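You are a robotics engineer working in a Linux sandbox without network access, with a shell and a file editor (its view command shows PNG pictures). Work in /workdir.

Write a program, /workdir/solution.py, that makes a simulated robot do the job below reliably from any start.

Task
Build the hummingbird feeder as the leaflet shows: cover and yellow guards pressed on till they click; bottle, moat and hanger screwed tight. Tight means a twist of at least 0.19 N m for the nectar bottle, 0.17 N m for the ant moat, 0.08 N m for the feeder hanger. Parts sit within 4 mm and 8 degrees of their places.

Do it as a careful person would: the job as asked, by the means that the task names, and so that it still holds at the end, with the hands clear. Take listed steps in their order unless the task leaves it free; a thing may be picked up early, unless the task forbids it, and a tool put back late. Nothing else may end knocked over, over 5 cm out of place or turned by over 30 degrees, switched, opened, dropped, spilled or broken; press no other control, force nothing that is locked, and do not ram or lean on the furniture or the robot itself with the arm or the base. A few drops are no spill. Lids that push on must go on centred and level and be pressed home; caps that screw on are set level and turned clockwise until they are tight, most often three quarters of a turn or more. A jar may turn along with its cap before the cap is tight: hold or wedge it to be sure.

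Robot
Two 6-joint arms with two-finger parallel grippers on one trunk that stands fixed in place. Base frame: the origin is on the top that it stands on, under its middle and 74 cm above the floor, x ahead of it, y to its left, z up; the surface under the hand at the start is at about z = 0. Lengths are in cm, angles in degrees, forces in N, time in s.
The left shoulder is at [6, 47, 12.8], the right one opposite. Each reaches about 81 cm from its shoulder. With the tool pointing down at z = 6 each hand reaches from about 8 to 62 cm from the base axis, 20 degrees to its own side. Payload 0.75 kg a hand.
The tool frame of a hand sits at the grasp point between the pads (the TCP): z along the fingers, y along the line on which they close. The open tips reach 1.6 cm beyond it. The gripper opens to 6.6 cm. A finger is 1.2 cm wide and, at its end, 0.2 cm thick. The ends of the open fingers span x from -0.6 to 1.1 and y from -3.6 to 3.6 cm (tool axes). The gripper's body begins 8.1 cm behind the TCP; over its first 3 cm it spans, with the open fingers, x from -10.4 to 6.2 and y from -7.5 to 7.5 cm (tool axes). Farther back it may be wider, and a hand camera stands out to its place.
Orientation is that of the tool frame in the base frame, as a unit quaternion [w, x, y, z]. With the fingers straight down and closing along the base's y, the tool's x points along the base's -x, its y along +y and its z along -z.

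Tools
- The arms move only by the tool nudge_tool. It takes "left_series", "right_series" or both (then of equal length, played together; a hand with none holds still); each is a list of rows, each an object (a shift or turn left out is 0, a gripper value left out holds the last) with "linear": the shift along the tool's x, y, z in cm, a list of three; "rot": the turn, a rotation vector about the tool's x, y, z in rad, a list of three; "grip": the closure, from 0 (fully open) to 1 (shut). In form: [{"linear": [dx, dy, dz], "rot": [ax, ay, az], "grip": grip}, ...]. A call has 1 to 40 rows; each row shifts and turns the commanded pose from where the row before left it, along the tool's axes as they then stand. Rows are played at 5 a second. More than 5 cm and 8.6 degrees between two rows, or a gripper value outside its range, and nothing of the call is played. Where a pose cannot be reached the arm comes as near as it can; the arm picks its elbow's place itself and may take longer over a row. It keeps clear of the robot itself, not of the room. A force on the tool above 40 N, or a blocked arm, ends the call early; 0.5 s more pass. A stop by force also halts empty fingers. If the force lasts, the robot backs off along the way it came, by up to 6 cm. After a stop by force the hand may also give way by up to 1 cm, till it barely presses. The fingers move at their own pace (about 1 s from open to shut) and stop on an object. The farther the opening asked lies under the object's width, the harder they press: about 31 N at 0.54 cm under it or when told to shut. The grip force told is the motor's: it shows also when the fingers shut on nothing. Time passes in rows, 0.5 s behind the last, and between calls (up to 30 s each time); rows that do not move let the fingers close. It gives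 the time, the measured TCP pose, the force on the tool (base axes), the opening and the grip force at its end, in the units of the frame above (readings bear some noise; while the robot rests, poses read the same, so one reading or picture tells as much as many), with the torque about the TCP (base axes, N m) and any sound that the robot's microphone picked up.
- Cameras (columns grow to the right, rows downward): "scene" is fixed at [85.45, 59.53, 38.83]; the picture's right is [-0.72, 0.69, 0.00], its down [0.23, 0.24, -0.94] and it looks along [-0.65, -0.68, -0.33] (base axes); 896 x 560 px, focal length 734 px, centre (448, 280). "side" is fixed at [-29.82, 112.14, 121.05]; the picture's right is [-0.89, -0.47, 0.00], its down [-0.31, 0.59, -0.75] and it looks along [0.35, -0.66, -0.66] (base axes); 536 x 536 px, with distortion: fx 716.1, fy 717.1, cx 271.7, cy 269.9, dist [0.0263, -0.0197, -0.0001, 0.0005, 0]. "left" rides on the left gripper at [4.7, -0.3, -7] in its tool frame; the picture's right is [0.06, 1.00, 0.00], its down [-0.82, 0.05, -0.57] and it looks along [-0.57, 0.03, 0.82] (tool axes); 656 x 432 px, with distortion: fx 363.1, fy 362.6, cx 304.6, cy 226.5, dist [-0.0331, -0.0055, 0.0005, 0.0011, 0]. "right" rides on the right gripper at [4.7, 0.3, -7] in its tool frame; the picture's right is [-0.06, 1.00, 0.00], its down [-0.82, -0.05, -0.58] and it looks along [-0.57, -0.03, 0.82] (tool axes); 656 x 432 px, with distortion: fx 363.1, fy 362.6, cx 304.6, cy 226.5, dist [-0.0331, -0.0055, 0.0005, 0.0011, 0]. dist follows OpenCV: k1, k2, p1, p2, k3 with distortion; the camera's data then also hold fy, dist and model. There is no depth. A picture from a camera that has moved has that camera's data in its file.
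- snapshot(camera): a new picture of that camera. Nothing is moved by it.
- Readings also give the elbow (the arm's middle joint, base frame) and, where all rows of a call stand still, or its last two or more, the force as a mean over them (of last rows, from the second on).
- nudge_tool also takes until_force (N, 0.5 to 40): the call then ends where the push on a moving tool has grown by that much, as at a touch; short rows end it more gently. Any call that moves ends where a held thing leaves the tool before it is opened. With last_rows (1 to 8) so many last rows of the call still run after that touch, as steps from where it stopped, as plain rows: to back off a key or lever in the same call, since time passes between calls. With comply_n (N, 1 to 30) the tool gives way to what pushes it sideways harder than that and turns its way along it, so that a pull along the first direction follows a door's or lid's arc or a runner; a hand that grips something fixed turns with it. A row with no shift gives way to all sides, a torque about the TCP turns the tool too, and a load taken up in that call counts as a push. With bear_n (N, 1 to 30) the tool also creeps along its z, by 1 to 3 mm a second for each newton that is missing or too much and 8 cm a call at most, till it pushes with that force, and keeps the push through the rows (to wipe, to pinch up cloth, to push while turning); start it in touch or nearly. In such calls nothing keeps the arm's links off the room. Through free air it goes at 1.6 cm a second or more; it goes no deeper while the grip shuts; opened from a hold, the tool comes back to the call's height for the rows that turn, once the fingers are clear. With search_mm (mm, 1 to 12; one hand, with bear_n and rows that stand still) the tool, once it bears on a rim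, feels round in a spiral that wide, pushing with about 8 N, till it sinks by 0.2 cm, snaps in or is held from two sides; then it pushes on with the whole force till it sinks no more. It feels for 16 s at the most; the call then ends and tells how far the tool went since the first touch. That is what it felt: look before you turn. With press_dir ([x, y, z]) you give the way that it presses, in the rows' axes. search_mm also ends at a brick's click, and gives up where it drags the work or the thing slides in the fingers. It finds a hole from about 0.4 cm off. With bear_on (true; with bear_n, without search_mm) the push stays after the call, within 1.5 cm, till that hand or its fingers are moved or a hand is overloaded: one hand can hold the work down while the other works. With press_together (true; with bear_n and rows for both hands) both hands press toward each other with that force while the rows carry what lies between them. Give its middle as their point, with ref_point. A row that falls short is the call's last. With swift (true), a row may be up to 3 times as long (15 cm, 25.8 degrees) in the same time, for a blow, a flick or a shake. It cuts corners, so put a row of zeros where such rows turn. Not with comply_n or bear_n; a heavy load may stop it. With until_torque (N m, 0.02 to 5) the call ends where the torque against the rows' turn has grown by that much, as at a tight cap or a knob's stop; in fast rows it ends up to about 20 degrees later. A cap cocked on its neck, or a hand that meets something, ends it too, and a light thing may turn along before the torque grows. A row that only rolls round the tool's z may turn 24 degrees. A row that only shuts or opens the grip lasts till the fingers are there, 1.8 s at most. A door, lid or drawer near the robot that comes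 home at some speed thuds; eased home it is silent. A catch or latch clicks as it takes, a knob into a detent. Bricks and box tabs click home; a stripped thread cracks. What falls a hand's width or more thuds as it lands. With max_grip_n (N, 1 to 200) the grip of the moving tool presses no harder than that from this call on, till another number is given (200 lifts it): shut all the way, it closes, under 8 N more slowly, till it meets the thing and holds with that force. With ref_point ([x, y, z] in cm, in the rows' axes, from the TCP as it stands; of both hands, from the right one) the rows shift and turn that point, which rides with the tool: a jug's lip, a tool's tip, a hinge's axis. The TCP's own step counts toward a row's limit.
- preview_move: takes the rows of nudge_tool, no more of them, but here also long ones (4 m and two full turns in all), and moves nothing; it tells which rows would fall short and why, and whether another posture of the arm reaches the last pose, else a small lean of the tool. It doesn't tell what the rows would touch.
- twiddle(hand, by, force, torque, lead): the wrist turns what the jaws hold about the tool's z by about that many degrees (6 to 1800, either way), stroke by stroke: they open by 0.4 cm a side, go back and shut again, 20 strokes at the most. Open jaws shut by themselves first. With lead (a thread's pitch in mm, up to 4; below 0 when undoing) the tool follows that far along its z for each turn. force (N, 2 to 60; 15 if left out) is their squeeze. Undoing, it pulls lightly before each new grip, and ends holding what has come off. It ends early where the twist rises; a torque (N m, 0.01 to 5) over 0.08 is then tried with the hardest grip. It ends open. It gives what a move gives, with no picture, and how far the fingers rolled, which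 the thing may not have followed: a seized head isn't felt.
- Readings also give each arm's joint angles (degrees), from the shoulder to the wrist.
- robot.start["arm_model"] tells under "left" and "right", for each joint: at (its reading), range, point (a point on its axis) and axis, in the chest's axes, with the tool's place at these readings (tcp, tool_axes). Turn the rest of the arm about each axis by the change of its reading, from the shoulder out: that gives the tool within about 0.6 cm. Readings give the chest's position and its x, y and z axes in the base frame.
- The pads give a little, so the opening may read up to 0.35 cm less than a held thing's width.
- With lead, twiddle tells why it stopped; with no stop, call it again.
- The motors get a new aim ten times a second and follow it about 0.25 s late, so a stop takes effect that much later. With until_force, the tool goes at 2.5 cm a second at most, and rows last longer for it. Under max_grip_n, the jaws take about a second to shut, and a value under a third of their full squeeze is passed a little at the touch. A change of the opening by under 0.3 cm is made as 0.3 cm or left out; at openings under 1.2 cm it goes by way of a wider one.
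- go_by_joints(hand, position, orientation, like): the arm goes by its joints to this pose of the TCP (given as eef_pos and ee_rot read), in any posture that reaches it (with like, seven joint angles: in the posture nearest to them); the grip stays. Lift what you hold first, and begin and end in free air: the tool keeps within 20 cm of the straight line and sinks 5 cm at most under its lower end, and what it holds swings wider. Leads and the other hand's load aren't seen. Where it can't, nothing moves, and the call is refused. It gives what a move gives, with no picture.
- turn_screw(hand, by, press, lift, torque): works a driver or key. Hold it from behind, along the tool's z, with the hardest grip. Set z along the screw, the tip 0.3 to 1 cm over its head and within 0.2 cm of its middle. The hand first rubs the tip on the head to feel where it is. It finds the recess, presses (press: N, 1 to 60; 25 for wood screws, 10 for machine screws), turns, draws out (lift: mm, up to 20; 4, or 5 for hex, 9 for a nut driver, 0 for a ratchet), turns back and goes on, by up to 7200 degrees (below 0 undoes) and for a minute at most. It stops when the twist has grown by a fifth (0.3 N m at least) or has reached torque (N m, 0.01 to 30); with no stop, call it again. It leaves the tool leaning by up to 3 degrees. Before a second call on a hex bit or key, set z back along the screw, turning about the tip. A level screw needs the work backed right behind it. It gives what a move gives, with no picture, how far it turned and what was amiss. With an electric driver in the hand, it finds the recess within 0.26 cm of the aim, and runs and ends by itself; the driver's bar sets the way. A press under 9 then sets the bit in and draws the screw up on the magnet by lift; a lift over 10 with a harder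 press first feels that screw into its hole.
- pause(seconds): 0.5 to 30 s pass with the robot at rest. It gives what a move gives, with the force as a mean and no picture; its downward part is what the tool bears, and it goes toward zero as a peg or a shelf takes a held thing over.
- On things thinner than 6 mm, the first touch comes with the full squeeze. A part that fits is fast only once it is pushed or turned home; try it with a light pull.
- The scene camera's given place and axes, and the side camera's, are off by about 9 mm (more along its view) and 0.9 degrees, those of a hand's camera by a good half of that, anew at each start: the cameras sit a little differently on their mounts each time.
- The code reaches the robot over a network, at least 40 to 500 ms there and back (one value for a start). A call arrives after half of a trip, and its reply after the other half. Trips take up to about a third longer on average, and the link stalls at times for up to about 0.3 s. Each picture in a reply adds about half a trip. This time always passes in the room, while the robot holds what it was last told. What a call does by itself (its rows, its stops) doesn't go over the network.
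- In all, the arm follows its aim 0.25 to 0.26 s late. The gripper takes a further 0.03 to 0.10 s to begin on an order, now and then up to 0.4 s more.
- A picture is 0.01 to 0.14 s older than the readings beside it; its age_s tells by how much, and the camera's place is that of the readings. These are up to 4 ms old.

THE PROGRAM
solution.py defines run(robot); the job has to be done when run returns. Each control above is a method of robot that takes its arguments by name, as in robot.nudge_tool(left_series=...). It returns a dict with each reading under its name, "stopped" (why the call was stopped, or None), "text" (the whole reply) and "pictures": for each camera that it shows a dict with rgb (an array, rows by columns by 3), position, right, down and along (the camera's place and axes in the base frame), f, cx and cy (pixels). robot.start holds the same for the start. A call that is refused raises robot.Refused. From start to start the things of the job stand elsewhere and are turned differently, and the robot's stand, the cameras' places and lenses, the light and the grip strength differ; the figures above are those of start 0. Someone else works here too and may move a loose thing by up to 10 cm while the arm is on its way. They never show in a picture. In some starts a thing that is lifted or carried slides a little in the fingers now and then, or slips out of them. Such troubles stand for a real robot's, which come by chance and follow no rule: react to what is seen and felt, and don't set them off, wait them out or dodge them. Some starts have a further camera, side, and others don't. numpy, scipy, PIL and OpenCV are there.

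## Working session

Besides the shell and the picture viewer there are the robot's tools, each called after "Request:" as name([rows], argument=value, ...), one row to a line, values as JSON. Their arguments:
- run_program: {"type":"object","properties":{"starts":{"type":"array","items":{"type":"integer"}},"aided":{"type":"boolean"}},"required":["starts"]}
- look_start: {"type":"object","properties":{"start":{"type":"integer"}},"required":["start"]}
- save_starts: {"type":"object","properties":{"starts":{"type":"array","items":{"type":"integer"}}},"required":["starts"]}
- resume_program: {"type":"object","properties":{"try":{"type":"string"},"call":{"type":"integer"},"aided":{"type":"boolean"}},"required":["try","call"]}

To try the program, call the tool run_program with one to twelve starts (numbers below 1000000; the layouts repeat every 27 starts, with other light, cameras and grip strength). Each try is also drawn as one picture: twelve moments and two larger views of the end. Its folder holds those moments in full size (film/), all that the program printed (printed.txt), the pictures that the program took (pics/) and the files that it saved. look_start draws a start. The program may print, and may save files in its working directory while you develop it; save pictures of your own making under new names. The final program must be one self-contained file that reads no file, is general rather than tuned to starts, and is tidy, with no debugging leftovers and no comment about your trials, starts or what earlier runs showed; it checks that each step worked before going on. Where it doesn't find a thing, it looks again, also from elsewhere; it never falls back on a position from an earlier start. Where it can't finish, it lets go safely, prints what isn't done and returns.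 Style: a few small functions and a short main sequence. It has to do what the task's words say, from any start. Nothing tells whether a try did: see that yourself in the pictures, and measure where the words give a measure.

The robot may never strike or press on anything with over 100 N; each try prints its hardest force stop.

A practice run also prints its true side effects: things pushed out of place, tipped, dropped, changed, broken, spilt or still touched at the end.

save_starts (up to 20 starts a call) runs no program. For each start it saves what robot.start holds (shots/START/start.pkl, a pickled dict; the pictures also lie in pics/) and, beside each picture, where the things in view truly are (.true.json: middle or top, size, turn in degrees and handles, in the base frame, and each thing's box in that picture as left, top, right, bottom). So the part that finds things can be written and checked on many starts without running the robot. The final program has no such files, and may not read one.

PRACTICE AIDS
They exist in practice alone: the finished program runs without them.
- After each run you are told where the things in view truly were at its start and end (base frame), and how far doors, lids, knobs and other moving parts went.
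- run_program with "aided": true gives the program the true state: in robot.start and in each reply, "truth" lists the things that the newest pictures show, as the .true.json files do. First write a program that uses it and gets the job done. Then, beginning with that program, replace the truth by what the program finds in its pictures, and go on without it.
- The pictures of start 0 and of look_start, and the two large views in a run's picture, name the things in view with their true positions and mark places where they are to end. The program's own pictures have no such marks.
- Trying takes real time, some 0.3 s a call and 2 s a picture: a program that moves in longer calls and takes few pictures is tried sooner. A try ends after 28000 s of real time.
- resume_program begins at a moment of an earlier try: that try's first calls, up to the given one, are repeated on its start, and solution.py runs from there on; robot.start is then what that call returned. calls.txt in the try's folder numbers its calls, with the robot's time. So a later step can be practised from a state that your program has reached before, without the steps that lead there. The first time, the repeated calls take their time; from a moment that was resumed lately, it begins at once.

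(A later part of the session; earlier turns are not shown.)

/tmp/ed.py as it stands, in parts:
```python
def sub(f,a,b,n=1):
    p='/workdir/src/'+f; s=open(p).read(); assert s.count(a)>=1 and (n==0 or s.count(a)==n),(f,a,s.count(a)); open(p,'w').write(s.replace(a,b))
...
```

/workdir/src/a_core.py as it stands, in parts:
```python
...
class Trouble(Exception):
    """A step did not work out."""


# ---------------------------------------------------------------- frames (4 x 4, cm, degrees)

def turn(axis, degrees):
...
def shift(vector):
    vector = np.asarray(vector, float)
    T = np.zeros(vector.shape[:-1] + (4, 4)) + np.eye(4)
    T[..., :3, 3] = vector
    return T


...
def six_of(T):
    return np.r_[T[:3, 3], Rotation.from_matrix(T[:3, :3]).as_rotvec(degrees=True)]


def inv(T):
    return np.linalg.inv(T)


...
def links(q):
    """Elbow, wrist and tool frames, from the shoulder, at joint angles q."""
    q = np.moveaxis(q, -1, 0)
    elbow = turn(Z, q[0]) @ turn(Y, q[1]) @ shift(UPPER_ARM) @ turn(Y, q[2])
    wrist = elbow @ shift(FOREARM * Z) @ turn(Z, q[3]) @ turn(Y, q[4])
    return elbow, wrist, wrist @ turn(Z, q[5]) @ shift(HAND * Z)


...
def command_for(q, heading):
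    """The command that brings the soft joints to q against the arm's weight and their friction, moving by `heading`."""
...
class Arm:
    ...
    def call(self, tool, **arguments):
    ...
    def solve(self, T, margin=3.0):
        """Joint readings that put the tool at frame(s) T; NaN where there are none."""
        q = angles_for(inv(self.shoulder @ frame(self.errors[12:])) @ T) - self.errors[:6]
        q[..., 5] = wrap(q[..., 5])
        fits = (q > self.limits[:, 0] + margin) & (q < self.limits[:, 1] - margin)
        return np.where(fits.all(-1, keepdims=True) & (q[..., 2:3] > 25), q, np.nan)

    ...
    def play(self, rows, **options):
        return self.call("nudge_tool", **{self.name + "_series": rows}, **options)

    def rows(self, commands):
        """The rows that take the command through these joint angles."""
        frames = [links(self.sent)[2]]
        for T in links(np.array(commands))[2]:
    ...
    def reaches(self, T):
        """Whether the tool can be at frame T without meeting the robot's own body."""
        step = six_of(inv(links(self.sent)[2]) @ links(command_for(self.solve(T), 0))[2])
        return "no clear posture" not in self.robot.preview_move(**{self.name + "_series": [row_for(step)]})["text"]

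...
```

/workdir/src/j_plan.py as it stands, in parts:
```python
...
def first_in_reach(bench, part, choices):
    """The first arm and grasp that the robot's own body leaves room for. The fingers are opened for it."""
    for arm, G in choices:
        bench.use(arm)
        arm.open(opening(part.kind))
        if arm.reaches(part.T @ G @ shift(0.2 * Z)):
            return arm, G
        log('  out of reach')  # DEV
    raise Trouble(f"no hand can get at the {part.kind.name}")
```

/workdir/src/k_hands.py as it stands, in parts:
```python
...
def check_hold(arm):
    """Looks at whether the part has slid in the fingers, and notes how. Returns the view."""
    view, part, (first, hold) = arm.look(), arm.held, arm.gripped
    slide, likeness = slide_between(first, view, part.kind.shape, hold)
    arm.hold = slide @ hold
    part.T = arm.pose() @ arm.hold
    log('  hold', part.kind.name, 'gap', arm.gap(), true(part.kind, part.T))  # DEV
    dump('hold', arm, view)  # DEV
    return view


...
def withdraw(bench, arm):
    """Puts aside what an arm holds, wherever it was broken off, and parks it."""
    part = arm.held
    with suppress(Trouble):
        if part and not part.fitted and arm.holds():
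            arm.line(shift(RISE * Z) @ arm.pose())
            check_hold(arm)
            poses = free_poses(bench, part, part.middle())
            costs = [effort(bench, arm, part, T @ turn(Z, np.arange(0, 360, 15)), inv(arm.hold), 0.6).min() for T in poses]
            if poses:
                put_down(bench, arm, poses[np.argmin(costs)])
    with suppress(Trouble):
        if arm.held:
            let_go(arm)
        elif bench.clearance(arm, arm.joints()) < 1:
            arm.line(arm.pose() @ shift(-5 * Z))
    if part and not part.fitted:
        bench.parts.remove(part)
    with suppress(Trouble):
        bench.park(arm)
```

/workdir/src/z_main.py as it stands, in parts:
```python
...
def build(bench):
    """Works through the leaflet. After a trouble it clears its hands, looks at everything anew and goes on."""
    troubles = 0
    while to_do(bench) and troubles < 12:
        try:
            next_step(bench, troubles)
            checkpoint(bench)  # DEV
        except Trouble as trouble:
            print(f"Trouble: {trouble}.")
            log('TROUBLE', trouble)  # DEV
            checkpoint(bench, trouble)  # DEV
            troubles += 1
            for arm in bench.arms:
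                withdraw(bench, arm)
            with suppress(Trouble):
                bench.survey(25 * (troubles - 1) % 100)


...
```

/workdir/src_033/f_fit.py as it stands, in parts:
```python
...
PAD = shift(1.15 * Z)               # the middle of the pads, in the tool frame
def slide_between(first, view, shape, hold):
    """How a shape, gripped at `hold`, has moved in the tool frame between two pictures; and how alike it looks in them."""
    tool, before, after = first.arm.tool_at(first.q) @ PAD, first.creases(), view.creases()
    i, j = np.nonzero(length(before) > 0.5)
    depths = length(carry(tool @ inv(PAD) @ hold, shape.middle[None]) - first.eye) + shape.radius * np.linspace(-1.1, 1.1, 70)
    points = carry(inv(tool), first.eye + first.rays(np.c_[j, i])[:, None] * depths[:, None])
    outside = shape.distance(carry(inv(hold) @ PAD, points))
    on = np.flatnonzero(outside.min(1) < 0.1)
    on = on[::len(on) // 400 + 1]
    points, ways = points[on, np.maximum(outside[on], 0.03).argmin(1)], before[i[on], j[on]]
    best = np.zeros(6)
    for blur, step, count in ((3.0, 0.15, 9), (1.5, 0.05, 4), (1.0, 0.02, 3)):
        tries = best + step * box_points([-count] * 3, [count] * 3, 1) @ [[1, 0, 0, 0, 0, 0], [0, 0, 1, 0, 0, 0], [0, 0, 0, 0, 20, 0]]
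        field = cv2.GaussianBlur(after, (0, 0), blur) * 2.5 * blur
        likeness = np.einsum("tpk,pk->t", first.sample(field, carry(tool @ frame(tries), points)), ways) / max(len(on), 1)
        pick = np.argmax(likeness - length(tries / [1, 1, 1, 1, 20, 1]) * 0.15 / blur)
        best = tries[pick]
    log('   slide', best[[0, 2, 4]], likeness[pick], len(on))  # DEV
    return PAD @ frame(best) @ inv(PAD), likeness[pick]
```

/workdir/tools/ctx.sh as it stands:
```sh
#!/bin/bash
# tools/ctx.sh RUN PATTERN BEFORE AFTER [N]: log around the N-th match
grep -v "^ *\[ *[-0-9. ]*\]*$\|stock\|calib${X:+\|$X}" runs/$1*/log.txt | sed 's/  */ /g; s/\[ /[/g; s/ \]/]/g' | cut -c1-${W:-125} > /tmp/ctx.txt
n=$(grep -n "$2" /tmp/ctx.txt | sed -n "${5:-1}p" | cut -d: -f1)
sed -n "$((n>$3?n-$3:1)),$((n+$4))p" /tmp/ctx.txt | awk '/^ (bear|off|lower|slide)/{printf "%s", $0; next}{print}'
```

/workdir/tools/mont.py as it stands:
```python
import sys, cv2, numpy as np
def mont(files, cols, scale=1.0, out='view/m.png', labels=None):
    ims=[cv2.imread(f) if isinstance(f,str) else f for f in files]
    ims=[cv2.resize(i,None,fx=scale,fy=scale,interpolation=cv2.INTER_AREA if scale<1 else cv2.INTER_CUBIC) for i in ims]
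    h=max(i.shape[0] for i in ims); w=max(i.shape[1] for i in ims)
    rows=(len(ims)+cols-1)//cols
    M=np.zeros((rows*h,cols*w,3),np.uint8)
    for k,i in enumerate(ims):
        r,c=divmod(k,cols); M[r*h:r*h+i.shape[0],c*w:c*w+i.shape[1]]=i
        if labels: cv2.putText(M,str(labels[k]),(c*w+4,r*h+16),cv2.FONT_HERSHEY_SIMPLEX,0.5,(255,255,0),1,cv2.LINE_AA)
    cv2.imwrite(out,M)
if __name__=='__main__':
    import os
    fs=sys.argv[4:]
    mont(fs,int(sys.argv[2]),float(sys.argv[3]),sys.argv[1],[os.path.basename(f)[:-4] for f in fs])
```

Request:
run_program(starts=[47,48,49,50,51,52,53,63,68,69,70,71], aided=true)

```text
start 47: the program ran to its end; ended at 1596 s after 1021 calls; force stops 0; side effects: none; picture: runs/035_start47/film.png
truly, at the start (base frame, cm): feeder basin middle [28.9, -4.9, 1.5], turned -90.0 degrees; perch ring middle [30.4, -23.4, 0.8], turned -77.0 degrees; plastic flower middle [13.2, 7.4, 0.8], turned 163.0 degrees; plastic flower middle [30.5, 24.3, 1.5], turned -90.0 degrees; plastic flower middle [13.6, -9.7, 0.8], turned 69.0 degrees; plastic flower middle [2.7, 9.1, 0.8], turned 38.0 degrees; feeder cover middle [44.5, -14.0, 1.6], turned -90.0 degrees; bee guard middle [30.6, 9.9, 1.5], turned -7.0 degrees; bee guard middle [49.0, 18.3, 0.8], turned 148.0 degrees; bee guard middle [21.2, 26.1, 1.5], turned 119.0 degrees; bee guard middle [7.5, 19.6, 0.8], turned 146.0 degrees; nectar bottle middle [40.9, 13.1, 7.4], turned -87.0 degrees; ant moat middle [40.5, 21.8, 2.7], turned -87.0 degrees; feeder hanger middle [39.7, 3.6, 1.1], turned 155.0 degrees; bottle board middle [40.5, 20.6, 1.2], turned -87.0 degrees; flower board middle [27.0, 21.0, 0.8], turned -90.0 degrees
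truly, at the end (base frame, cm): feeder basin middle [28.2, -5.1, 1.5], turned -96.0 degrees; perch ring middle [28.2, -5.1, 1.5], turned -59.0 degrees; plastic flower middle [23.4, -3.8, 4.4], turned -149.0 degrees; plastic flower middle [29.5, -0.3, 4.4], turned -120.0 degrees; plastic flower middle [26.9, -9.9, 4.4], turned 46.0 degrees; plastic flower middle [33.0, -6.3, 4.4], turned 88.0 degrees; feeder cover middle [28.2, -5.1, 4.0], turned -60.0 degrees; bee guard middle [26.9, -9.9, 5.6], turned -7.0 degrees; bee guard middle [29.5, -0.2, 5.6], turned 94.0 degrees; bee guard middle [33.0, -6.4, 5.6], turned 12.0 degrees; bee guard middle [23.4, -3.7, 5.6], turned 161.0 degrees; nectar bottle middle [28.2, -5.1, 10.3], turned -115.0 degrees; ant moat middle [28.2, -5.1, 17.9], turned -123.0 degrees; feeder hanger middle [28.2, -5.1, 20.9], turned -127.0 degrees; flower board middle [26.9, 21.1, 0.8], turned -90.0 degrees; bottle board middle [40.5, 20.7, 1.2], turned -87.0 degrees
Trouble: the hanger is not where it was.
The feeder is built.

start 48: the program ran to its end; ended at 1170 s after 898 calls; force stops 0; side effects: none; picture: runs/035_start48/film.png
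truly, at the start (base frame, cm): feeder basin middle [19.5, -8.5, 1.5], turned -90.0 degrees; perch ring middle [19.0, -30.0, 0.8], turned -81.0 degrees; plastic flower middle [18.5, 37.9, 0.8], turned 102.0 degrees; plastic flower middle [18.3, 20.3, 1.5], turned -89.0 degrees; plastic flower middle [14.0, 9.0, 1.5], turned 1.0 degrees; plastic flower middle [9.1, 31.1, 0.8], turned 134.0 degrees; feeder cover middle [34.5, -19.0, 1.6], turned -90.0 degrees; bee guard middle [16.3, 25.8, 1.5], turned 8.0 degrees; bee guard middle [38.2, 11.1, 0.8], turned -129.0 degrees; bee guard middle [20.2, 16.3, 1.5], turned -101.0 degrees; bee guard middle [37.8, 20.6, 0.8], turned 115.0 degrees; nectar bottle middle [31.2, 32.8, 2.7], turned -136.0 degrees; ant moat middle [29.0, 13.1, 2.7], turned -97.0 degrees; feeder hanger middle [38.5, 4.6, 1.1], turned -141.0 degrees; bird feeder leaflet middle [53.6, -1.5, 13.3], turned -89.0 degrees; bottle board middle [28.9, 11.9, 1.2], turned -97.0 degrees
truly, at the end (base frame, cm): feeder basin middle [18.0, -7.3, 1.5], turned -104.0 degrees; perch ring middle [18.0, -7.3, 1.5], turned -45.0 degrees; plastic flower middle [22.9, -7.3, 4.4], turned -47.0 degrees; plastic flower middle [18.0, -2.3, 4.4], turned -122.0 degrees; plastic flower middle [13.0, -7.1, 4.4], turned 13.0 degrees; plastic flower middle [17.9, -12.2, 4.4], turned -93.0 degrees; feeder cover middle [18.0, -7.3, 4.0], turned -46.0 degrees; bee guard middle [18.0, -2.3, 5.6], turned -41.0 degrees; bee guard middle [17.9, -12.3, 5.6], turned -174.0 degrees; bee guard middle [13.0, -7.2, 5.6], turned -137.0 degrees; bee guard middle [23.0, -7.3, 5.6], turned 60.0 degrees; nectar bottle middle [18.0, -7.3, 10.3], turned 110.0 degrees; ant moat middle [18.0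, -7.3, 17.9], turned -116.0 degrees; feeder hanger middle [18.0, -7.3, 20.9], turned -101.0 degrees; flower board middle [14.8, 17.0, 0.8], turned -89.0 degrees; bottle board middle [28.9, 11.9, 1.2], turned -97.0 degrees
The feeder is built.

start 49: the program ran to its end; ended at 1586 s after 1028 calls; force stops 0; side effects: none; picture: runs/035_start49/film.png
truly, at the start (base frame, cm): feeder basin middle [27.8, -13.9, 1.5], turned -95.0 degrees; perch ring middle [28.6, -34.7, 0.8], turned -117.0 degrees; plastic flower middle [18.5, 29.9, 0.8], turned -103.0 degrees; plastic flower middle [30.5, 14.3, 1.5], turned -90.0 degrees; plastic flower middle [30.4, 2.4, 1.5], turned -13.0 degrees; plastic flower middle [39.1, 25.2, 0.8], turned 168.0 degrees; feeder cover middle [44.5, -24.0, 1.6], turned -90.0 degrees; bee guard middle [30.8, 22.0, 1.5], turned -133.0 degrees; bee guard middle [7.7, -6.1, 0.8], turned -176.0 degrees; bee guard middle [22.8, 0.1, 1.5], turned -71.0 degrees; bee guard middle [16.2, -20.0, 0.8], turned 36.0 degrees; nectar bottle middle [44.4, -7.0, 2.7], turned 155.0 degrees; ant moat middle [43.2, 10.3, 2.7], turned -91.0 degrees; feeder hanger middle [9.1, -1.3, 1.1], turned -104.0 degrees; flower board middle [27.0, 11.0, 0.8], turned -90.0 degrees; bottle board middle [43.1, 9.1, 1.2], turned -91.0 degrees
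truly, at the end (base frame, cm): feeder basin middle [26.0, -13.7, 1.5], turned -104.0 degrees; perch ring middle [26.0, -13.7, 1.5], turned -87.0 degrees; plastic flower middle [22.3, -10.3, 4.4], turned 105.0 degrees; plastic flower middle [22.6, -17.4, 4.4], turned -73.0 degrees; plastic flower middle [29.6, -17.2, 4.4], turned -2.0 degrees; plastic flower middle [29.3, -10.1, 4.4], turned 119.0 degrees; feeder cover middle [26.0, -13.7, 4.0], turned -88.0 degrees; bee guard middle [29.4, -10.1, 5.6], turned -134.0 degrees; bee guard middle [22.6, -17.4, 5.6], turned 167.0 degrees; bee guard middle [22.3, -10.3, 5.6], turned -95.0 degrees; bee guard middle [29.6, -17.1, 5.6], turned 0.0 degrees; nectar bottle middle [26.0, -13.7, 10.3], turned 110.0 degrees; ant moat middle [26.0, -13.7, 17.9], turned -84.0 degrees; feeder hanger middle [26.0, -13.7, 20.9], turned -126.0 degrees; flower board middle [26.9, 11.0, 0.8], turned -90.0 degrees
Trouble: the right arm cannot go straight there.
The feeder is built.

start 50: the program ran to its end; ended at 1158 s after 897 calls; force stops 0; side effects: none; picture: runs/035_start50/film.png
truly, at the start (base frame, cm): feeder basin middle [28.2, -4.6, 1.5], turned -91.0 degrees; perch ring middle [27.2, -25.5, 0.8], turned -109.0 degrees; plastic flower middle [24.9, 25.4, 1.5], turned 81.0 degrees; plastic flower middle [30.5, 24.3, 1.5], turned -90.0 degrees; plastic flower middle [40.6, 2.2, 0.8], turned -27.0 degrees; plastic flower middle [28.2, 8.7, 1.5], turned -22.0 degrees; feeder cover middle [44.5, -14.0, 1.6], turned -90.0 degrees; bee guard middle [34.5, 16.1, 0.8], turned -110.0 degrees; bee guard middle [7.7, 6.6, 0.8], turned -76.0 degrees; bee guard middle [18.0, 4.0, 0.8], turned -122.0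 degrees; bee guard middle [50.0, 21.5, 0.8], turned 31.0 degrees; nectar bottle middle [51.5, 7.3, 2.7], turned -34.0 degrees; ant moat middle [41.0, 20.2, 2.7], turned -90.0 degrees; feeder hanger middle [21.1, 42.0, 1.1], turned 9.0 degrees; flower board middle [27.0, 21.0, 0.8], turned -90.0 degrees; bottle board middle [41.0, 19.0, 1.2], turned -90.0 degrees
truly, at the end (base frame, cm): feeder basin middle [26.9, -5.4, 1.5], turned -94.0 degrees; perch ring middle [26.9, -5.4, 1.5], turned -84.0 degrees; plastic flower middle [23.0, -2.2, 4.4], turned 65.0 degrees; plastic flower middle [30.0, -1.5, 4.4], turned -115.0 degrees; plastic flower middle [23.7, -9.2, 4.4], turned -24.0 degrees; plastic flower middle [30.8, -8.5, 4.4], turned 5.0 degrees; feeder cover middle [26.9, -5.4, 4.0], turned -84.0 degrees; bee guard middle [30.7, -8.6, 5.6], turned -163.0 degrees; bee guard middle [23.0, -2.3, 5.6], turned -95.0 degrees; bee guard middle [23.7, -9.3, 5.6], turned -141.0 degrees; bee guard middle [30.0, -1.5, 5.6], turned 1.0 degrees; nectar bottle middle [26.9, -5.4, 10.3], turned -16.0 degrees; ant moat middle [26.9, -5.4, 17.9], turned -161.0 degrees; feeder hanger middle [26.9, -5.4, 20.9], turned 3.0 degrees; flower board middle [27.0, 21.1, 0.8], turned -90.0 degrees; bottle board middle [41.0, 19.0, 1.2], turned -90.0 degrees
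The feeder is built.

start 51: the program ran to its end; ended at 1531 s after 996 calls; force stops 0; side effects: none; picture: runs/035_start51/film.png
truly, at the start (base frame, cm): feeder basin middle [27.6, -15.0, 1.5], turned -87.0 degrees; perch ring middle [32.5, -34.4, 0.8], turned -87.0 degrees; plastic flower middle [45.8, -7.7, 0.8], turned -161.0 degrees; plastic flower middle [30.5, 14.3, 1.5], turned -90.0 degrees; plastic flower middle [32.3, 20.9, 1.5], turned -40.0 degrees; plastic flower middle [36.1, 31.9, 0.8], turned 13.0 degrees; feeder cover middle [44.5, -24.0, 1.6], turned -90.0 degrees; bee guard middle [20.3, 33.3, 0.8], turned -70.0 degrees; bee guard middle [15.7, 8.4, 0.8], turned 165.0 degrees; bee guard middle [9.5, 7.3, 0.8], turned 54.0 degrees; bee guard middle [16.3, -19.3, 0.8], turned 45.0 degrees; nectar bottle middle [40.3, 18.7, 3.4], turned 39.0 degrees; ant moat middle [41.0, 10.1, 2.7], turned -90.0 degrees; feeder hanger middle [53.1, 24.1, 1.1], turned -63.0 degrees; bottle board middle [41.0, 9.0, 1.2], turned -90.0 degrees; flower board middle [27.0, 11.0, 0.8], turned -90.0 degrees
truly, at the end (base frame, cm): feeder basin middle [26.4, -15.6, 1.5], turned -89.0 degrees; perch ring middle [26.4, -15.6, 1.5], turned -50.0 degrees; plastic flower middle [26.1, -20.5, 4.4], turned -109.0 degrees; plastic flower middle [26.8, -10.6, 4.4], turned -92.0 degrees; plastic flower middle [21.4, -15.2, 4.4], turned -139.0 degrees; plastic flower middle [31.4, -16.0, 4.4], turned 164.0 degrees; feeder cover middle [26.4, -15.6, 4.0], turned -49.0 degrees; bee guard middle [31.4, -15.9, 5.6], turned 2.0 degrees; bee guard middle [21.4, -15.2, 5.6], turned 164.0 degrees; bee guard middle [26.8, -10.6, 5.6], turned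 28.0 degrees; bee guard middle [26.1, -20.6, 5.6], turned 19.0 degrees; nectar bottle middle [26.4, -15.6, 10.3], turned 26.0 degrees; ant moat middle [26.4, -15.6, 17.9], turned -27.0 degrees; feeder hanger middle [26.4, -15.6, 20.9], turned 2.0 degrees; flower board middle [26.9, 11.0, 0.8], turned -90.0 degrees
Trouble: the ant moat is not where it was.
The feeder is built.

start 52: the program ran to its end; ended at 1280 s after 1058 calls; force stops 0; side effects: none; picture: runs/035_start52/film.png
truly, at the start (base frame, cm): feeder basin middle [29.5, -8.5, 1.5], turned -90.0 degrees; perch ring middle [32.0, -28.3, 0.8], turned -80.0 degrees; plastic flower middle [18.8, -12.4, 0.8], turned 88.0 degrees; plastic flower middle [30.5, 19.3, 1.5], turned -90.0 degrees; plastic flower middle [11.8, 14.1, 0.8], turned 151.0 degrees; plastic flower middle [17.2, 16.1, 0.8], turned 90.0 degrees; feeder cover middle [44.5, -19.0, 1.6], turned -90.0 degrees; bee guard middle [13.3, 33.1, 0.8], turned -6.0 degrees; bee guard middle [52.8, 22.9, 0.8], turned -31.0 degrees; bee guard middle [34.5, 9.1, 0.8], turned 57.0 degrees; bee guard middle [35.1, 1.1, 0.8], turned -97.0 degrees; nectar bottle middle [52.3, 8.8, 2.7], turned 39.0 degrees; ant moat middle [41.5, 16.7, 2.7], turned -90.0 degrees; feeder hanger middle [48.4, -3.9, 1.1], turned -151.0 degrees; flower board middle [27.0, 16.0, 0.8], turned -90.0 degrees; bottle board middle [41.5, 15.5, 1.2], turned -90.0 degrees
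truly, at the end (base frame, cm): feeder basin middle [30.1, -8.4, 1.5], turned -87.0 degrees; perch ring middle [30.2, -8.5, 1.5], turned -45.0 degrees; plastic flower middle [30.0, -13.4, 4.4], turned 75.0 degrees; plastic flower middle [35.1, -8.5, 4.4], turned 133.0 degrees; plastic flower middle [30.2, -3.5, 4.4], turned 165.0 degrees; plastic flower middle [25.1, -8.4, 4.4], turned 14.0 degrees; feeder cover middle [30.1, -8.4, 4.0], turned -46.0 degrees; bee guard middle [30.2, -3.4, 5.6], turned 109.0 degrees; bee guard middle [30.0, -13.4, 5.6], turned -60.0 degrees; bee guard middle [25.1, -8.3, 5.6], turned 130.0 degrees; bee guard middle [35.1, -8.5, 5.6], turned -111.0 degrees; nectar bottle middle [30.1, -8.4, 10.3], turned 38.0 degrees; ant moat middle [30.1, -8.4, 17.9], turned -88.0 degrees; feeder hanger middle [30.1, -8.4, 20.9], turned -31.0 degrees; flower board middle [27.0, 16.1, 0.8], turned -90.0 degrees; bottle board middle [41.5, 15.5, 1.2], turned -90.0 degrees
Trouble: stopped in row 3 (right hand): the held thing left the tool; the commanded pose is now the measured one.
The feeder is built.

start 53: the program ran to its end; ended at 1565 s after 1051 calls; force stops 0; side effects: none; picture: runs/035_start53/film.png
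truly, at the start (base frame, cm): feeder basin middle [26.6, -14.0, 1.5], turned -97.0 degrees; perch ring middle [32.4, -32.5, 0.8], turned -95.0 degrees; plastic flower middle [10.9, 25.7, 0.8], turned 135.0 degrees; plastic flower middle [30.5, 14.3, 1.5], turned -90.0 degrees; plastic flower middle [21.4, 32.8, 0.8], turned 90.0 degrees; plastic flower middle [50.2, -12.2, 0.8], turned -104.0 degrees; feeder cover middle [44.0, -24.3, 1.9], turned -90.0 degrees; bee guard middle [48.4, 22.4, 0.8], turned -105.0 degrees; bee guard middle [15.9, -2.3, 0.8], turned 14.0 degrees; bee guard middle [28.3, 3.0, 1.5], turned 38.0 degrees; bee guard middle [38.6, -11.8, 0.8], turned 176.0 degrees; nectar bottle middle [38.0, 23.1, 2.7], turned 123.0 degrees; ant moat middle [40.5, 9.8, 2.7], turned -91.0 degrees; feeder hanger middle [53.6, 20.5, 1.1], turned 171.0 degrees; bottle board middle [40.5, 8.6, 1.2], turned -91.0 degrees; flower board middle [27.0, 11.0, 0.8], turned -90.0 degrees
truly, at the end (base frame, cm): feeder basin middle [25.5, -13.0, 1.5], turned -108.0 degrees; perch ring middle [25.5, -12.9, 1.5], turned -64.0 degrees; plastic flower middle [27.2, -8.3, 4.4], turned -141.0 degrees; plastic flower middle [20.8, -11.3, 4.4], turned -94.0 degrees; plastic flower middle [30.1, -14.7, 4.4], turned -78.0 degrees; plastic flower middle [23.7, -17.7, 4.4], turned 54.0 degrees; feeder cover middle [25.5, -13.0, 4.0], turned -65.0 degrees; bee guard middle [27.2, -8.3, 5.6], turned -160.0 degrees; bee guard middle [23.7, -17.7, 5.6], turned -19.0 degrees; bee guard middle [20.8, -11.2, 5.6], turned 30.0 degrees; bee guard middle [30.1, -14.7, 5.6], turned 178.0 degrees; nectar bottle middle [25.5, -13.0, 10.3], turned 132.0 degrees; ant moat middle [25.5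, -13.0, 17.9], turned -89.0 degrees; feeder hanger middle [25.5, -13.0, 20.9], turned 39.0 degrees; flower board middle [26.9, 11.1, 0.8], turned -90.0 degrees
Trouble: the bee guard is not where it was.
The feeder is built.

start 63: the program ran to its end; ended at 1308 s after 901 calls; force stops 0; side effects: none; picture: runs/035_start63/film.png
truly, at the start (base frame, cm): feeder basin middle [27.4, -1.1, 1.5], turned -90.0 degrees; perch ring middle [32.1, -26.8, 0.8], turned -99.0 degrees; plastic flower middle [18.3, 43.0, 0.8], turned 112.0 degrees; plastic flower middle [29.4, 25.0, 1.5], turned -92.0 degrees; plastic flower middle [31.7, 15.2, 1.5], turned 126.0 degrees; plastic flower middle [13.0, 11.6, 0.8], turned -165.0 degrees; feeder cover middle [44.5, -14.0, 1.6], turned -90.0 degrees; bee guard middle [7.0, 8.7, 0.8], turned -137.0 degrees; bee guard middle [12.5, 21.8, 0.8], turned 84.0 degrees; bee guard middle [38.7, -4.1, 0.8], turned 51.0 degrees; bee guard middle [24.1, 26.2, 1.5], turned -88.0 degrees; nectar bottle middle [40.9, 38.9, 2.7], turned -50.0 degrees; ant moat middle [41.5, 17.9, 2.7], turned -80.0 degrees; feeder hanger middle [27.9, 40.5, 1.1], turned -29.0 degrees; bottle board middle [41.8, 16.7, 1.2], turned -80.0 degrees; flower board middle [25.8, 21.8, 0.8], turned -92.0 degrees
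truly, at the end (base frame, cm): feeder basin middle [27.0, -1.4, 1.5], turned -90.0 degrees; perch ring middle [27.0, -1.4, 1.5], turned -50.0 degrees; plastic flower middle [26.6, -6.4, 4.4], turned -156.0 degrees; plastic flower middle [27.5, 3.6, 4.4], turned -109.0 degrees; plastic flower middle [32.0, -1.9, 4.4], turned 115.0 degrees; plastic flower middle [22.0, -1.0, 4.4], turned -141.0 degrees; feeder cover middle [27.0, -1.4, 4.0], turned -50.0 degrees; bee guard middle [22.1, -1.0, 5.6], turned -148.0 degrees; bee guard middle [27.5, 3.6, 5.6], turned 81.0 degrees; bee guard middle [32.0, -1.8, 5.6], turned 60.0 degrees; bee guard middle [26.6, -6.4, 5.6], turned 130.0 degrees; nectar bottle middle [27.0, -1.4, 10.3], turned 115.0 degrees; ant moat middle [27.0, -1.4, 17.9], turned -104.0 degrees; feeder hanger middle [27.0, -1.4, 20.9], turned -42.0 degrees; flower board middle [25.7, 21.9, 0.8], turned -91.0 degrees; bottle board middle [41.8, 16.7, 1.2], turned -80.0 degrees
The feeder is built.

start 68: the program ran to its end; ended at 1424 s after 1126 calls; force stops 0; side effects: none; picture: runs/035_start68/film.png
truly, at the start (base frame, cm): feeder basin middle [29.5, -13.5, 1.5], turned -90.0 degrees; perch ring middle [27.7, -36.0, 0.8], turned -118.0 degrees; plastic flower middle [7.8, 4.5, 0.8], turned 164.0 degrees; plastic flower middle [30.5, 14.3, 1.5], turned -90.0 degrees; plastic flower middle [49.2, 5.6, 0.8], turned 35.0 degrees; plastic flower middle [13.8, -16.8, 0.8], turned -123.0 degrees; feeder cover middle [44.5, -24.0, 1.6], turned -90.0 degrees; bee guard middle [49.0, 17.9, 0.8], turned -83.0 degrees; bee guard middle [44.1, 25.6, 0.8], turned 138.0 degrees; bee guard middle [16.4, 19.8, 0.8], turned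 120.0 degrees; bee guard middle [19.0, -2.2, 0.8], turned -61.0 degrees; nectar bottle middle [30.8, 35.2, 2.7], turned -142.0 degrees; ant moat middle [40.2, 10.4, 2.7], turned -89.0 degrees; feeder hanger middle [40.9, -9.5, 1.1], turned 54.0 degrees; bottle board middle [40.2, 9.2, 1.2], turned -89.0 degrees; flower board middle [27.0, 11.0, 0.8], turned -90.0 degrees
truly, at the end (base frame, cm): feeder basin middle [29.4, -13.0, 1.5], turned -91.0 degrees; perch ring middle [29.3, -12.9, 1.5], turned -69.0 degrees; plastic flower middle [27.2, -17.5, 4.4], turned -175.0 degrees; plastic flower middle [31.6, -8.5, 4.4], turned -99.0 degrees; plastic flower middle [33.9, -15.2, 4.4], turned 77.0 degrees; plastic flower middle [24.9, -10.8, 4.4], turned -100.0 degrees; feeder cover middle [29.4, -13.0, 4.0], turned -71.0 degrees; bee guard middle [27.2, -17.5, 5.6], turned -143.0 degrees; bee guard middle [33.9, -15.1, 5.6], turned -14.0 degrees; bee guard middle [31.6, -8.5, 5.6], turned 32.0 degrees; bee guard middle [24.9, -10.8, 5.6], turned -33.0 degrees; nectar bottle middle [29.4, -13.0, 10.3], turned 100.0 degrees; ant moat middle [29.4, -13.0, 17.9], turned -103.0 degrees; feeder hanger middle [29.4, -13.0, 20.9], turned 46.0 degrees; flower board middle [26.9, 11.1, 0.8], turned -90.0 degrees
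Trouble: stopped (right hand): the held thing left the tool; the commanded pose is now the measured one.
Trouble: the flower is not where it was.
The feeder is built.

start 69: the program ran to its end; ended at 1900 s after 1331 calls; force stops 0; side effects: none; picture: runs/035_start69/film.png
truly, at the start (base frame, cm): feeder basin middle [28.4, -4.8, 1.5], turned -78.0 degrees; perch ring middle [29.6, -25.5, 0.8], turned -95.0 degrees; plastic flower middle [23.2, 28.9, 1.5], turned -111.0 degrees; plastic flower middle [30.5, 24.3, 1.5], turned -90.0 degrees; plastic flower middle [50.2, 8.1, 0.8], turned -36.0 degrees; plastic flower middle [14.6, 7.5, 0.8], turned -16.0 degrees; feeder cover middle [44.5, -14.0, 1.6], turned -90.0 degrees; bee guard middle [3.9, 6.5, 0.8], turned 17.0 degrees; bee guard middle [52.5, 34.8, 0.8], turned -18.0 degrees; bee guard middle [29.4, 9.8, 1.5], turned 39.0 degrees; bee guard middle [19.6, 35.5, 0.8], turned 134.0 degrees; nectar bottle middle [39.4, 12.4, 7.4], turned -92.0 degrees; ant moat middle [39.6, 21.1, 2.7], turned -92.0 degrees; feeder hanger middle [17.9, 40.8, 1.1], turned 175.0 degrees; bottle board middle [39.6, 19.9, 1.2], turned -92.0 degrees; flower board middle [27.0, 21.0, 0.8], turned -90.0 degrees
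truly, at the end (base frame, cm): feeder basin middle [28.1, -4.6, 1.5], turned -79.0 degrees; perch ring middle [28.2, -4.5, 1.5], turned -59.0 degrees; plastic flower middle [23.2, -3.5, 4.4], turned -149.0 degrees; plastic flower middle [29.3, 0.2, 4.4], turned -106.0 degrees; plastic flower middle [33.0, -5.8, 4.4], turned 18.0 degrees; plastic flower middle [27.0, -9.5, 4.4], turned -32.0 degrees; feeder cover middle [28.1, -4.6, 4.0], turned -59.0 degrees; bee guard middle [26.9, -9.5, 5.6], turned 58.0 degrees; bee guard middle [29.3, 0.2, 5.6], turned -66.0 degrees; bee guard middle [23.2, -3.5, 5.6], turned 41.0 degrees; bee guard middle [33.0, -5.8, 5.6], turned -13.0 degrees; nectar bottle middle [28.1, -4.6, 10.3], turned -115.0 degrees; ant moat middle [28.1, -4.6, 17.9], turned -133.0 degrees; feeder hanger middle [28.1, -4.6, 20.9], turned -50.0 degrees; flower board middle [26.8, 21.1, 0.8], turned -90.0 degrees; bottle board middle [39.5, 19.9, 1.2], turned -92.0 degrees
Trouble: the right arm falls short.
Trouble: the left arm falls short.
Trouble: the left arm falls short.
The feeder is built.

start 70: the program ran to its end; ended at 1374 s after 1123 calls; force stops 0; side effects: none; picture: runs/035_start70/film.png
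truly, at the start (base frame, cm): feeder basin middle [28.9, -3.9, 1.5], turned -90.0 degrees; perch ring middle [30.2, -26.6, 0.8], turned -96.0 degrees; plastic flower middle [19.4, 41.5, 0.8], turned 134.0 degrees; plastic flower middle [30.6, 23.8, 1.5], turned -98.0 degrees; plastic flower middle [25.6, 40.0, 0.8], turned 21.0 degrees; plastic flower middle [9.4, -4.1, 0.8], turned -76.0 degrees; feeder cover middle [44.5, -14.0, 1.6], turned -90.0 degrees; bee guard middle [50.7, 28.4, 0.8], turned 77.0 degrees; bee guard middle [18.6, -7.2, 0.8], turned -152.0 degrees; bee guard middle [2.9, 10.6, 0.8], turned 142.0 degrees; bee guard middle [50.2, 22.4, 0.8], turned -4.0 degrees; nectar bottle middle [52.2, 4.9, 2.7], turned -42.0 degrees; ant moat middle [41.0, 20.2, 2.7], turned -90.0 degrees; feeder hanger middle [45.0, 36.6, 1.1], turned -145.0 degrees; bottle board middle [41.0, 19.0, 1.2], turned -90.0 degrees; flower board middle [26.7, 21.0, 0.8], turned -98.0 degrees
truly, at the end (base frame, cm): feeder basin middle [28.0, -3.2, 1.5], turned -93.0 degrees; perch ring middle [27.9, -3.1, 1.5], turned -67.0 degrees; plastic flower middle [32.5, -5.2, 4.4], turned -21.0 degrees; plastic flower middle [30.0, 1.3, 4.4], turned -101.0 degrees; plastic flower middle [23.4, -1.3, 4.4], turned 36.0 degrees; plastic flower middle [26.0, -7.8, 4.4], turned -23.0 degrees; feeder cover middle [28.0, -3.2, 4.0], turned -68.0 degrees; bee guard middle [29.9, 1.4, 5.6], turned 22.0 degrees; bee guard middle [26.0, -7.8, 5.6], turned -170.0 degrees; bee guard middle [23.4, -1.3, 5.6], turned 154.0 degrees; bee guard middle [32.6, -5.2, 5.6], turned -48.0 degrees; nectar bottle middle [28.0, -3.2, 10.3], turned -126.0 degrees; ant moat middle [28.0, -3.2, 17.9],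 turned -128.0 degrees; feeder hanger middle [28.0, -3.2, 20.9], turned 42.0 degrees; flower board middle [26.7, 21.2, 0.8], turned -97.0 degrees; bottle board middle [41.0, 19.0, 1.2], turned -90.0 degrees
Trouble: stopped (right hand): the held thing left the tool; the commanded pose is now the measured one.
Trouble: the left arm finds no clear way.
The feeder is built.

start 71: the program ran to its end; ended at 1102 s after 892 calls; force stops 0; side effects: none; picture: runs/035_start71/film.png
truly, at the start (base frame, cm): feeder basin middle [22.2, -10.4, 1.5], turned -91.0 degrees; perch ring middle [24.4, -31.4, 0.8], turned -102.0 degrees; plastic flower middle [22.0, 0.7, 0.8], turned -47.0 degrees; plastic flower middle [25.3, 18.6, 1.5], turned -87.0 degrees; plastic flower middle [27.3, 36.6, 0.8], turned 173.0 degrees; plastic flower middle [38.4, -2.6, 0.8], turned -84.0 degrees; feeder cover middle [39.5, -19.0, 1.6], turned -90.0 degrees; bee guard middle [38.2, 33.3, 0.8], turned 117.0 degrees; bee guard middle [6.7, 4.4, 0.8], turned 38.0 degrees; bee guard middle [49.8, 20.2, 0.8], turned -91.0 degrees; bee guard middle [20.3, 31.4, 0.8], turned -89.0 degrees; nectar bottle middle [45.4, 5.3, 2.7], turned -12.0 degrees; ant moat middle [35.2, 16.0, 2.7], turned -92.0 degrees; feeder hanger middle [34.3, -8.1, 1.1], turned 124.0 degrees; bottle board middle [35.2, 14.8, 1.2], turned -92.0 degrees; flower board middle [21.9, 15.1, 0.8], turned -87.0 degrees
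truly, at the end (base frame, cm): feeder basin middle [21.6, -10.3, 1.5], turned -100.0 degrees; perch ring middle [21.6, -10.2, 1.5], turned -73.0 degrees; plastic flower middle [25.9, -12.8, 4.4], turned -44.0 degrees; plastic flower middle [17.3, -7.7, 4.4], turned -105.0 degrees; plastic flower middle [24.1, -6.0, 4.4], turned -138.0 degrees; plastic flower middle [19.1, -14.6, 4.4], turned -79.0 degrees; feeder cover middle [21.6, -10.3, 4.0], turned -75.0 degrees; bee guard middle [25.9, -12.8, 5.6], turned -157.0 degrees; bee guard middle [17.3, -7.8, 5.6], turned 22.0 degrees; bee guard middle [24.1, -6.0, 5.6], turned -128.0 degrees; bee guard middle [19.1, -14.6, 5.6], turned 104.0 degrees; nectar bottle middle [21.6, -10.3, 10.3], turned 10.0 degrees; ant moat middle [21.6, -10.3, 17.9], turned 167.0 degrees; feeder hanger middle [21.6, -10.3, 20.9], turned -97.0 degrees; flower board middle [21.9, 15.2, 0.8], turned -87.0 degrees; bottle board middle [35.2, 14.8, 1.2], turned -92.0 degrees
The feeder is built.
```

```bash
cd /workdir; cat solution.py; ls runs | tail -3; python3 tools/build.py /tmp/built.py; for p in "49:cannot go straight:1" "69:falls short:1" "69:falls short:2" "69:falls short:3" "70:no clear way:1"; do IFS=: read s pat n <<< "$p"; echo "#### $s"; X="XX" W=135 tools/ctx.sh 035_start$s "$pat" 7 0 $n | cut -c1-260; done; grep -c "out of reach" runs/035_start*/log.txt | tr '\n' ' ' | sed 's/runs.035_start//g; s/.log.txt//g'
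```

```text
import sys; sys.path.insert(0,'/workdir/dev')
from stub import *
def run(robot):
    go(robot,troubles=6)
035_start69
035_start70
035_start71
unused [] []
 unused in check_hold {'likeness'}
undefined set() lines 1692 longest 135
#### 49
 travel right [31.19 24.61 71.37 18.15 77.82 -73.17] 1 0
 travel right [74.29 34.39 65.73 -52.85 86.54 -79.71] 1 0
inspect nectar bottle 0.61 moved [-0.04 -0.12 -0.13] tilt 89.72 at [44.4 -6.69 2.68] ERR [0. 0.31 -0.02] t90 y0
plan nectar bottle [('right', 'grip', 0, 'pitch', 75)] cost 5.54 stop None
 [524 preview_move] | every row is in reach
 travel right [40.25 57.26 25.34 9.27 103.48 -112.71] 1 0
 confirm nectar bottle 1.05 [-0.05 -0.09 -0.11 -0.77 0.61 -0.47] ERR [-0.1 0.37 -0.05] t90 y0
TROUBLE the right arm cannot go straight there
#### 69
plan bee guard [('left', 'grip', 0, 'pitch', -15)] cost 0.94 stop None
 out of reach
 travel left [-2.81 -34.04 118.4 -0.74 96.98 -3.6] 1 0
 travel right [85.53 44.18 54.96 13.78 83.95 74.67] 1 0
 confirm bee guard 0.88 [0.02 0.04 0. 0. 0. 0.] ERR [0.06 0.05 0.01] t0 y0
 off [-0.19 -0.09 -0.11] off [-0.08 0.03 0.14]TROUBLE the right arm falls short
#### 69
 out of reach
 out of reach
 travel left [-52.54 -4.08 136.46 10.57 78.88 37.2] 1 0
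 confirm hanger 0.94 [-0.02 0. -0.04 0.27 -0.09 -0.29] ERR [0.32 0.03 -0.01] t90 y0
 off [-0.13 0.27 -0.11] off [-0.13 0.11 0.03] off [-0. -0.03 -0.05]TROUBLE the left arm falls short
#### 69
 out of reach
 out of reach
 [1051 preview_move] | every row is in reach
 travel left [-69.18 3.94 136. 18.98 82.72 11.31] 1 0
 confirm hanger 0.85 [-0.08 0.02 -0.03 0.7 0.52 0.14] ERR [0.35 0.07 -0.] t90 y0
 off [-0.07 0.15 -0.2] off [0.02 0.05 -0.04]TROUBLE the left arm falls short
#### 70
 confirm flower 0.68 [-0.04 -0.01 -0.01 -0.95 -0.08 0.39] ERR [0.25 0.05 -0.01] t180 y0
 off [0.05 0.02 0.05] at grasp [-0.05 -0.04 -0.03 -0.03 -0.19 0.31] [0.8 -4.8 -1.7]
 gripped 1.50 32.7 [0.5 -2.4 1.2]
 slide [0. 0. 0.] 0.59 264 hold flower gap 1.50 ERR [0.29 0.08 0.06] t180 y0
 travel left [-91.12 10.81 133.07 -79.21 -40.41 37.4] 3 -1.46
TROUBLE the left arm finds no clear way
47:0 48:0 49:0 50:0 51:0 52:0 53:0 63:0 68:0 69:20 70:0 71:1 
```

```bash
cd /workdir; for f in runs/035_start*/log.txt; do awk -v f=${f:14:2} '/^steady/{printf "%s", (n++?" | ":f": ")} /^  stroke/{printf "%s", $2; m=$(NF-1)} /yaws/{gsub(/[][]/," "); k=3+(n>3?2:n-1); printf "(%d,%.2f)", $k, m} END{print ""}' $f; done; grep -h "short by" runs/035_start69/calls_full.txt | grep -v preview | grep "approached" | cut -c60-160
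```

```text
47: 00001(-55,-0.03)2(-55,-0.16) | 000001(-6,-0.07)2(-8,-0.09) | 0000001(-1,-0.15)2(-4,-0.19)
48: 00001(156,-0.20)2(156,-0.13) | 0000001(137,-0.23)2(133,-0.27) | 0000001(19,-0.17)2(15,-0.17)
49: 00001(-162,-0.10)2(-162,-0.11) | 0000001(167,-0.14)2(165,-0.11) | 0000001(-36,-0.12)2(-42,-0.18)
50: 00001(70,-0.12)2(68,-0.09) | 0000001(-142,-0.18)2(-144,-0.11) | 000001(168,-0.03)2(164,-0.14)
51: 00001(78,-0.16)2(75,-0.12) | 000001(-49,-0.10)2(-53,-0.18) | 0000001(30,-0.21)2(28,-0.16)
52: 0001(86,-0.16)2(84,-0.06) | 0000001(-122,-0.07)2(-126,-0.19) | 000001(61,-0.15)2(57,-0.15)
53: 0001(-158,-0.01)2(-163,-0.15) | 0000001(141,-0.14)2(139,-0.21) | 000001(130,-0.02)2(128,-0.13)
63: 00001(165,-0.09)2(164,-0.19) | 0000001(145,-0.22)2(142,-0.25) | 0000001(65,-0.21)2(62,-0.19)
68: 00001(172,-0.17)2(171,-0.16) | 0000001(158,-0.27)2(157,-0.22) | 0000001(148,-0.09)2(149,-0.18)
69: 0001(-51,-0.13)2(-55,-0.08) | 000001(-12,-0.24)2(-19,-0.08) | 000001(87,-0.03)2(84,-0.12)
70: 00001(-58,-0.08)2(-58,-0.06) | 0000001(-1,-0.19)2(-2,-0.25) | 0000001(175,-0.16)2(170,-0.20)
71: 0001(93,-0.04)2(85,-0.04) | 000001(166,-0.01)2(157,0.03) | 0000001(99,-0.10)2(96,-0.15)
row 3 (row 3: the arm would meet the robot's body; short by 0.5 cm and 0.0 degrees)
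ow 3 (row 3: the arm would meet the robot's body; short by 0.4 cm and 0.0 degrees)
ow 3 (row 3: the arm would meet the robot's body; short by 0.4 cm and 0.0 degrees)
```

```bash
cd /workdir; grep -h " tips \| weak " runs/035_start*/log.txt | head; grep -h "left at" -B0 runs/035_start*/log.txt | awk '{k=int($3*2+.5)/2" c"$4; n[k]++} END{for(k in n) printf "%s:%d  ", k, n[k]}'; echo; grep -h "^    bear" runs/035_start*/log.txt | awk '{if($2>m)m=$2} END{print "max felt",m}'; python3 tools/mont.py view/m.png 2 0.8 $(ls runs/035_start69/film/* | tail -1) $(ls runs/035_start52/film/* | tail -1) >/dev/null; ls runs/035_start69
```

```text
   weak 0.41 0.33
   weak 0.40 0.32
   weak 0.41 0.33
   weak 0.40 0.32
   weak 0.18 0.13
4.5 c0:8  4.5 c1:3  19 c0:12  3.5 c0:47  11 c0:1  16 c0:11  2.5 c0:13  4 c0:5  2.5 c1:12  0 c:157  5 c1:45  16.5 c0:1  
max felt 25.76
b1057.pkl
b1239.pkl
b126.pkl
b1329.pkl
b173.pkl
b217.pkl
b257.pkl
b303.pkl
b348.pkl
b369.pkl
b505.pkl
b548.pkl
b593.pkl
b682.pkl
b724.pkl
b795.pkl
b81.pkl
b838.pkl
b87.pkl
b922.pkl
b943.pkl
calls.txt
calls_full.txt
d
film
film.png
log.txt
pics
printed.txt
solution.py
```

```bash
cd /workdir; cp -r src src_035; cat > /tmp/e.py <<'E'
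from ed import *
sub('a_core.py','(q[..., 2:3] > 25)','(q[..., 2:3] > 18 + 3 * margin)')
sub('a_core.py','''    """A step did not work out."""
''','''    """A step did not work out."""


TROUBLES = (Trouble, ValueError, cv2.error)     # the last two come from pictures that show too little to work with
''')
sub('a_core.py','''        return self.call("nudge_tool", **{self.name + "_series": rows}, **options)
''','''        try:
            return self.call("nudge_tool", **{self.name + "_series": rows}, **options)
        except self.robot.Refused as refusal:
            raise Trouble(f"a move was refused ({refusal})") from None
''')
sub('a_core.py','''        step = six_of(inv(links(self.sent)[2]) @ links(command_for(self.solve(T), 0))[2])
''','''        q = self.solve(T, margin=0)
        if np.isnan(q).any():
            return False
        step = six_of(inv(links(self.sent)[2]) @ links(command_for(q, q - self.solve(T @ shift(-Z), margin=0)))[2])
''')
sub('a_core.py','''        q = self.solve(T, margin=0)
        if np.isnan(q).any():
            return False
        step = six_of(inv(links(self.sent)[2]) @ links(command_for(q, q - self.solve(T @ shift(-Z), margin=0)))[2])
''','''        q, before = self.solve(T @ shift(np.outer([0, -1], Z)), margin=0)
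        if np.isnan(q - before).any():
            return False
        step = six_of(inv(links(self.sent)[2]) @ links(command_for(q, q - before))[2])
''')
sub('j_plan.py','shift(0.2 * Z)','shift(0.4 * Z)')
sub('f_fit.py','has moved in the tool frame between two pictures; and how alike it looks in them.','has moved in the tool frame between two pictures.')
sub('f_fit.py','@ inv(PAD), likeness[pick]','@ inv(PAD)')
sub('k_hands.py','''    slide, likeness = slide_between(first, view, part.kind.shape, hold)
    arm.hold = slide @ hold
''','''    arm.hold = slide_between(first, view, part.kind.shape, hold) @ hold
''')
sub('k_hands.py','suppress(Trouble)','suppress(*TROUBLES)',0)
sub('z_main.py','suppress(Trouble)','suppress(*TROUBLES)')
sub('z_main.py','except Trouble as trouble','except TROUBLES as trouble',2)
sub('z_main.py','troubles < 12','troubles < 16')
E
(cd /tmp; python3 e.py); python3 tools/build.py; cp solution.py built_036.py; python3 -c "import solution" && grep -n "DEV\|open(\|/workdir" solution.py | head
```

```text
unused [] []
undefined set() lines 1700 longest 135
329:    def open(self, gap=FULL_GAP):
1084:        arm.open()
1109:                arm.open()
1208:                        arm.open()
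1316:        arm.open(opening(part.kind))
```

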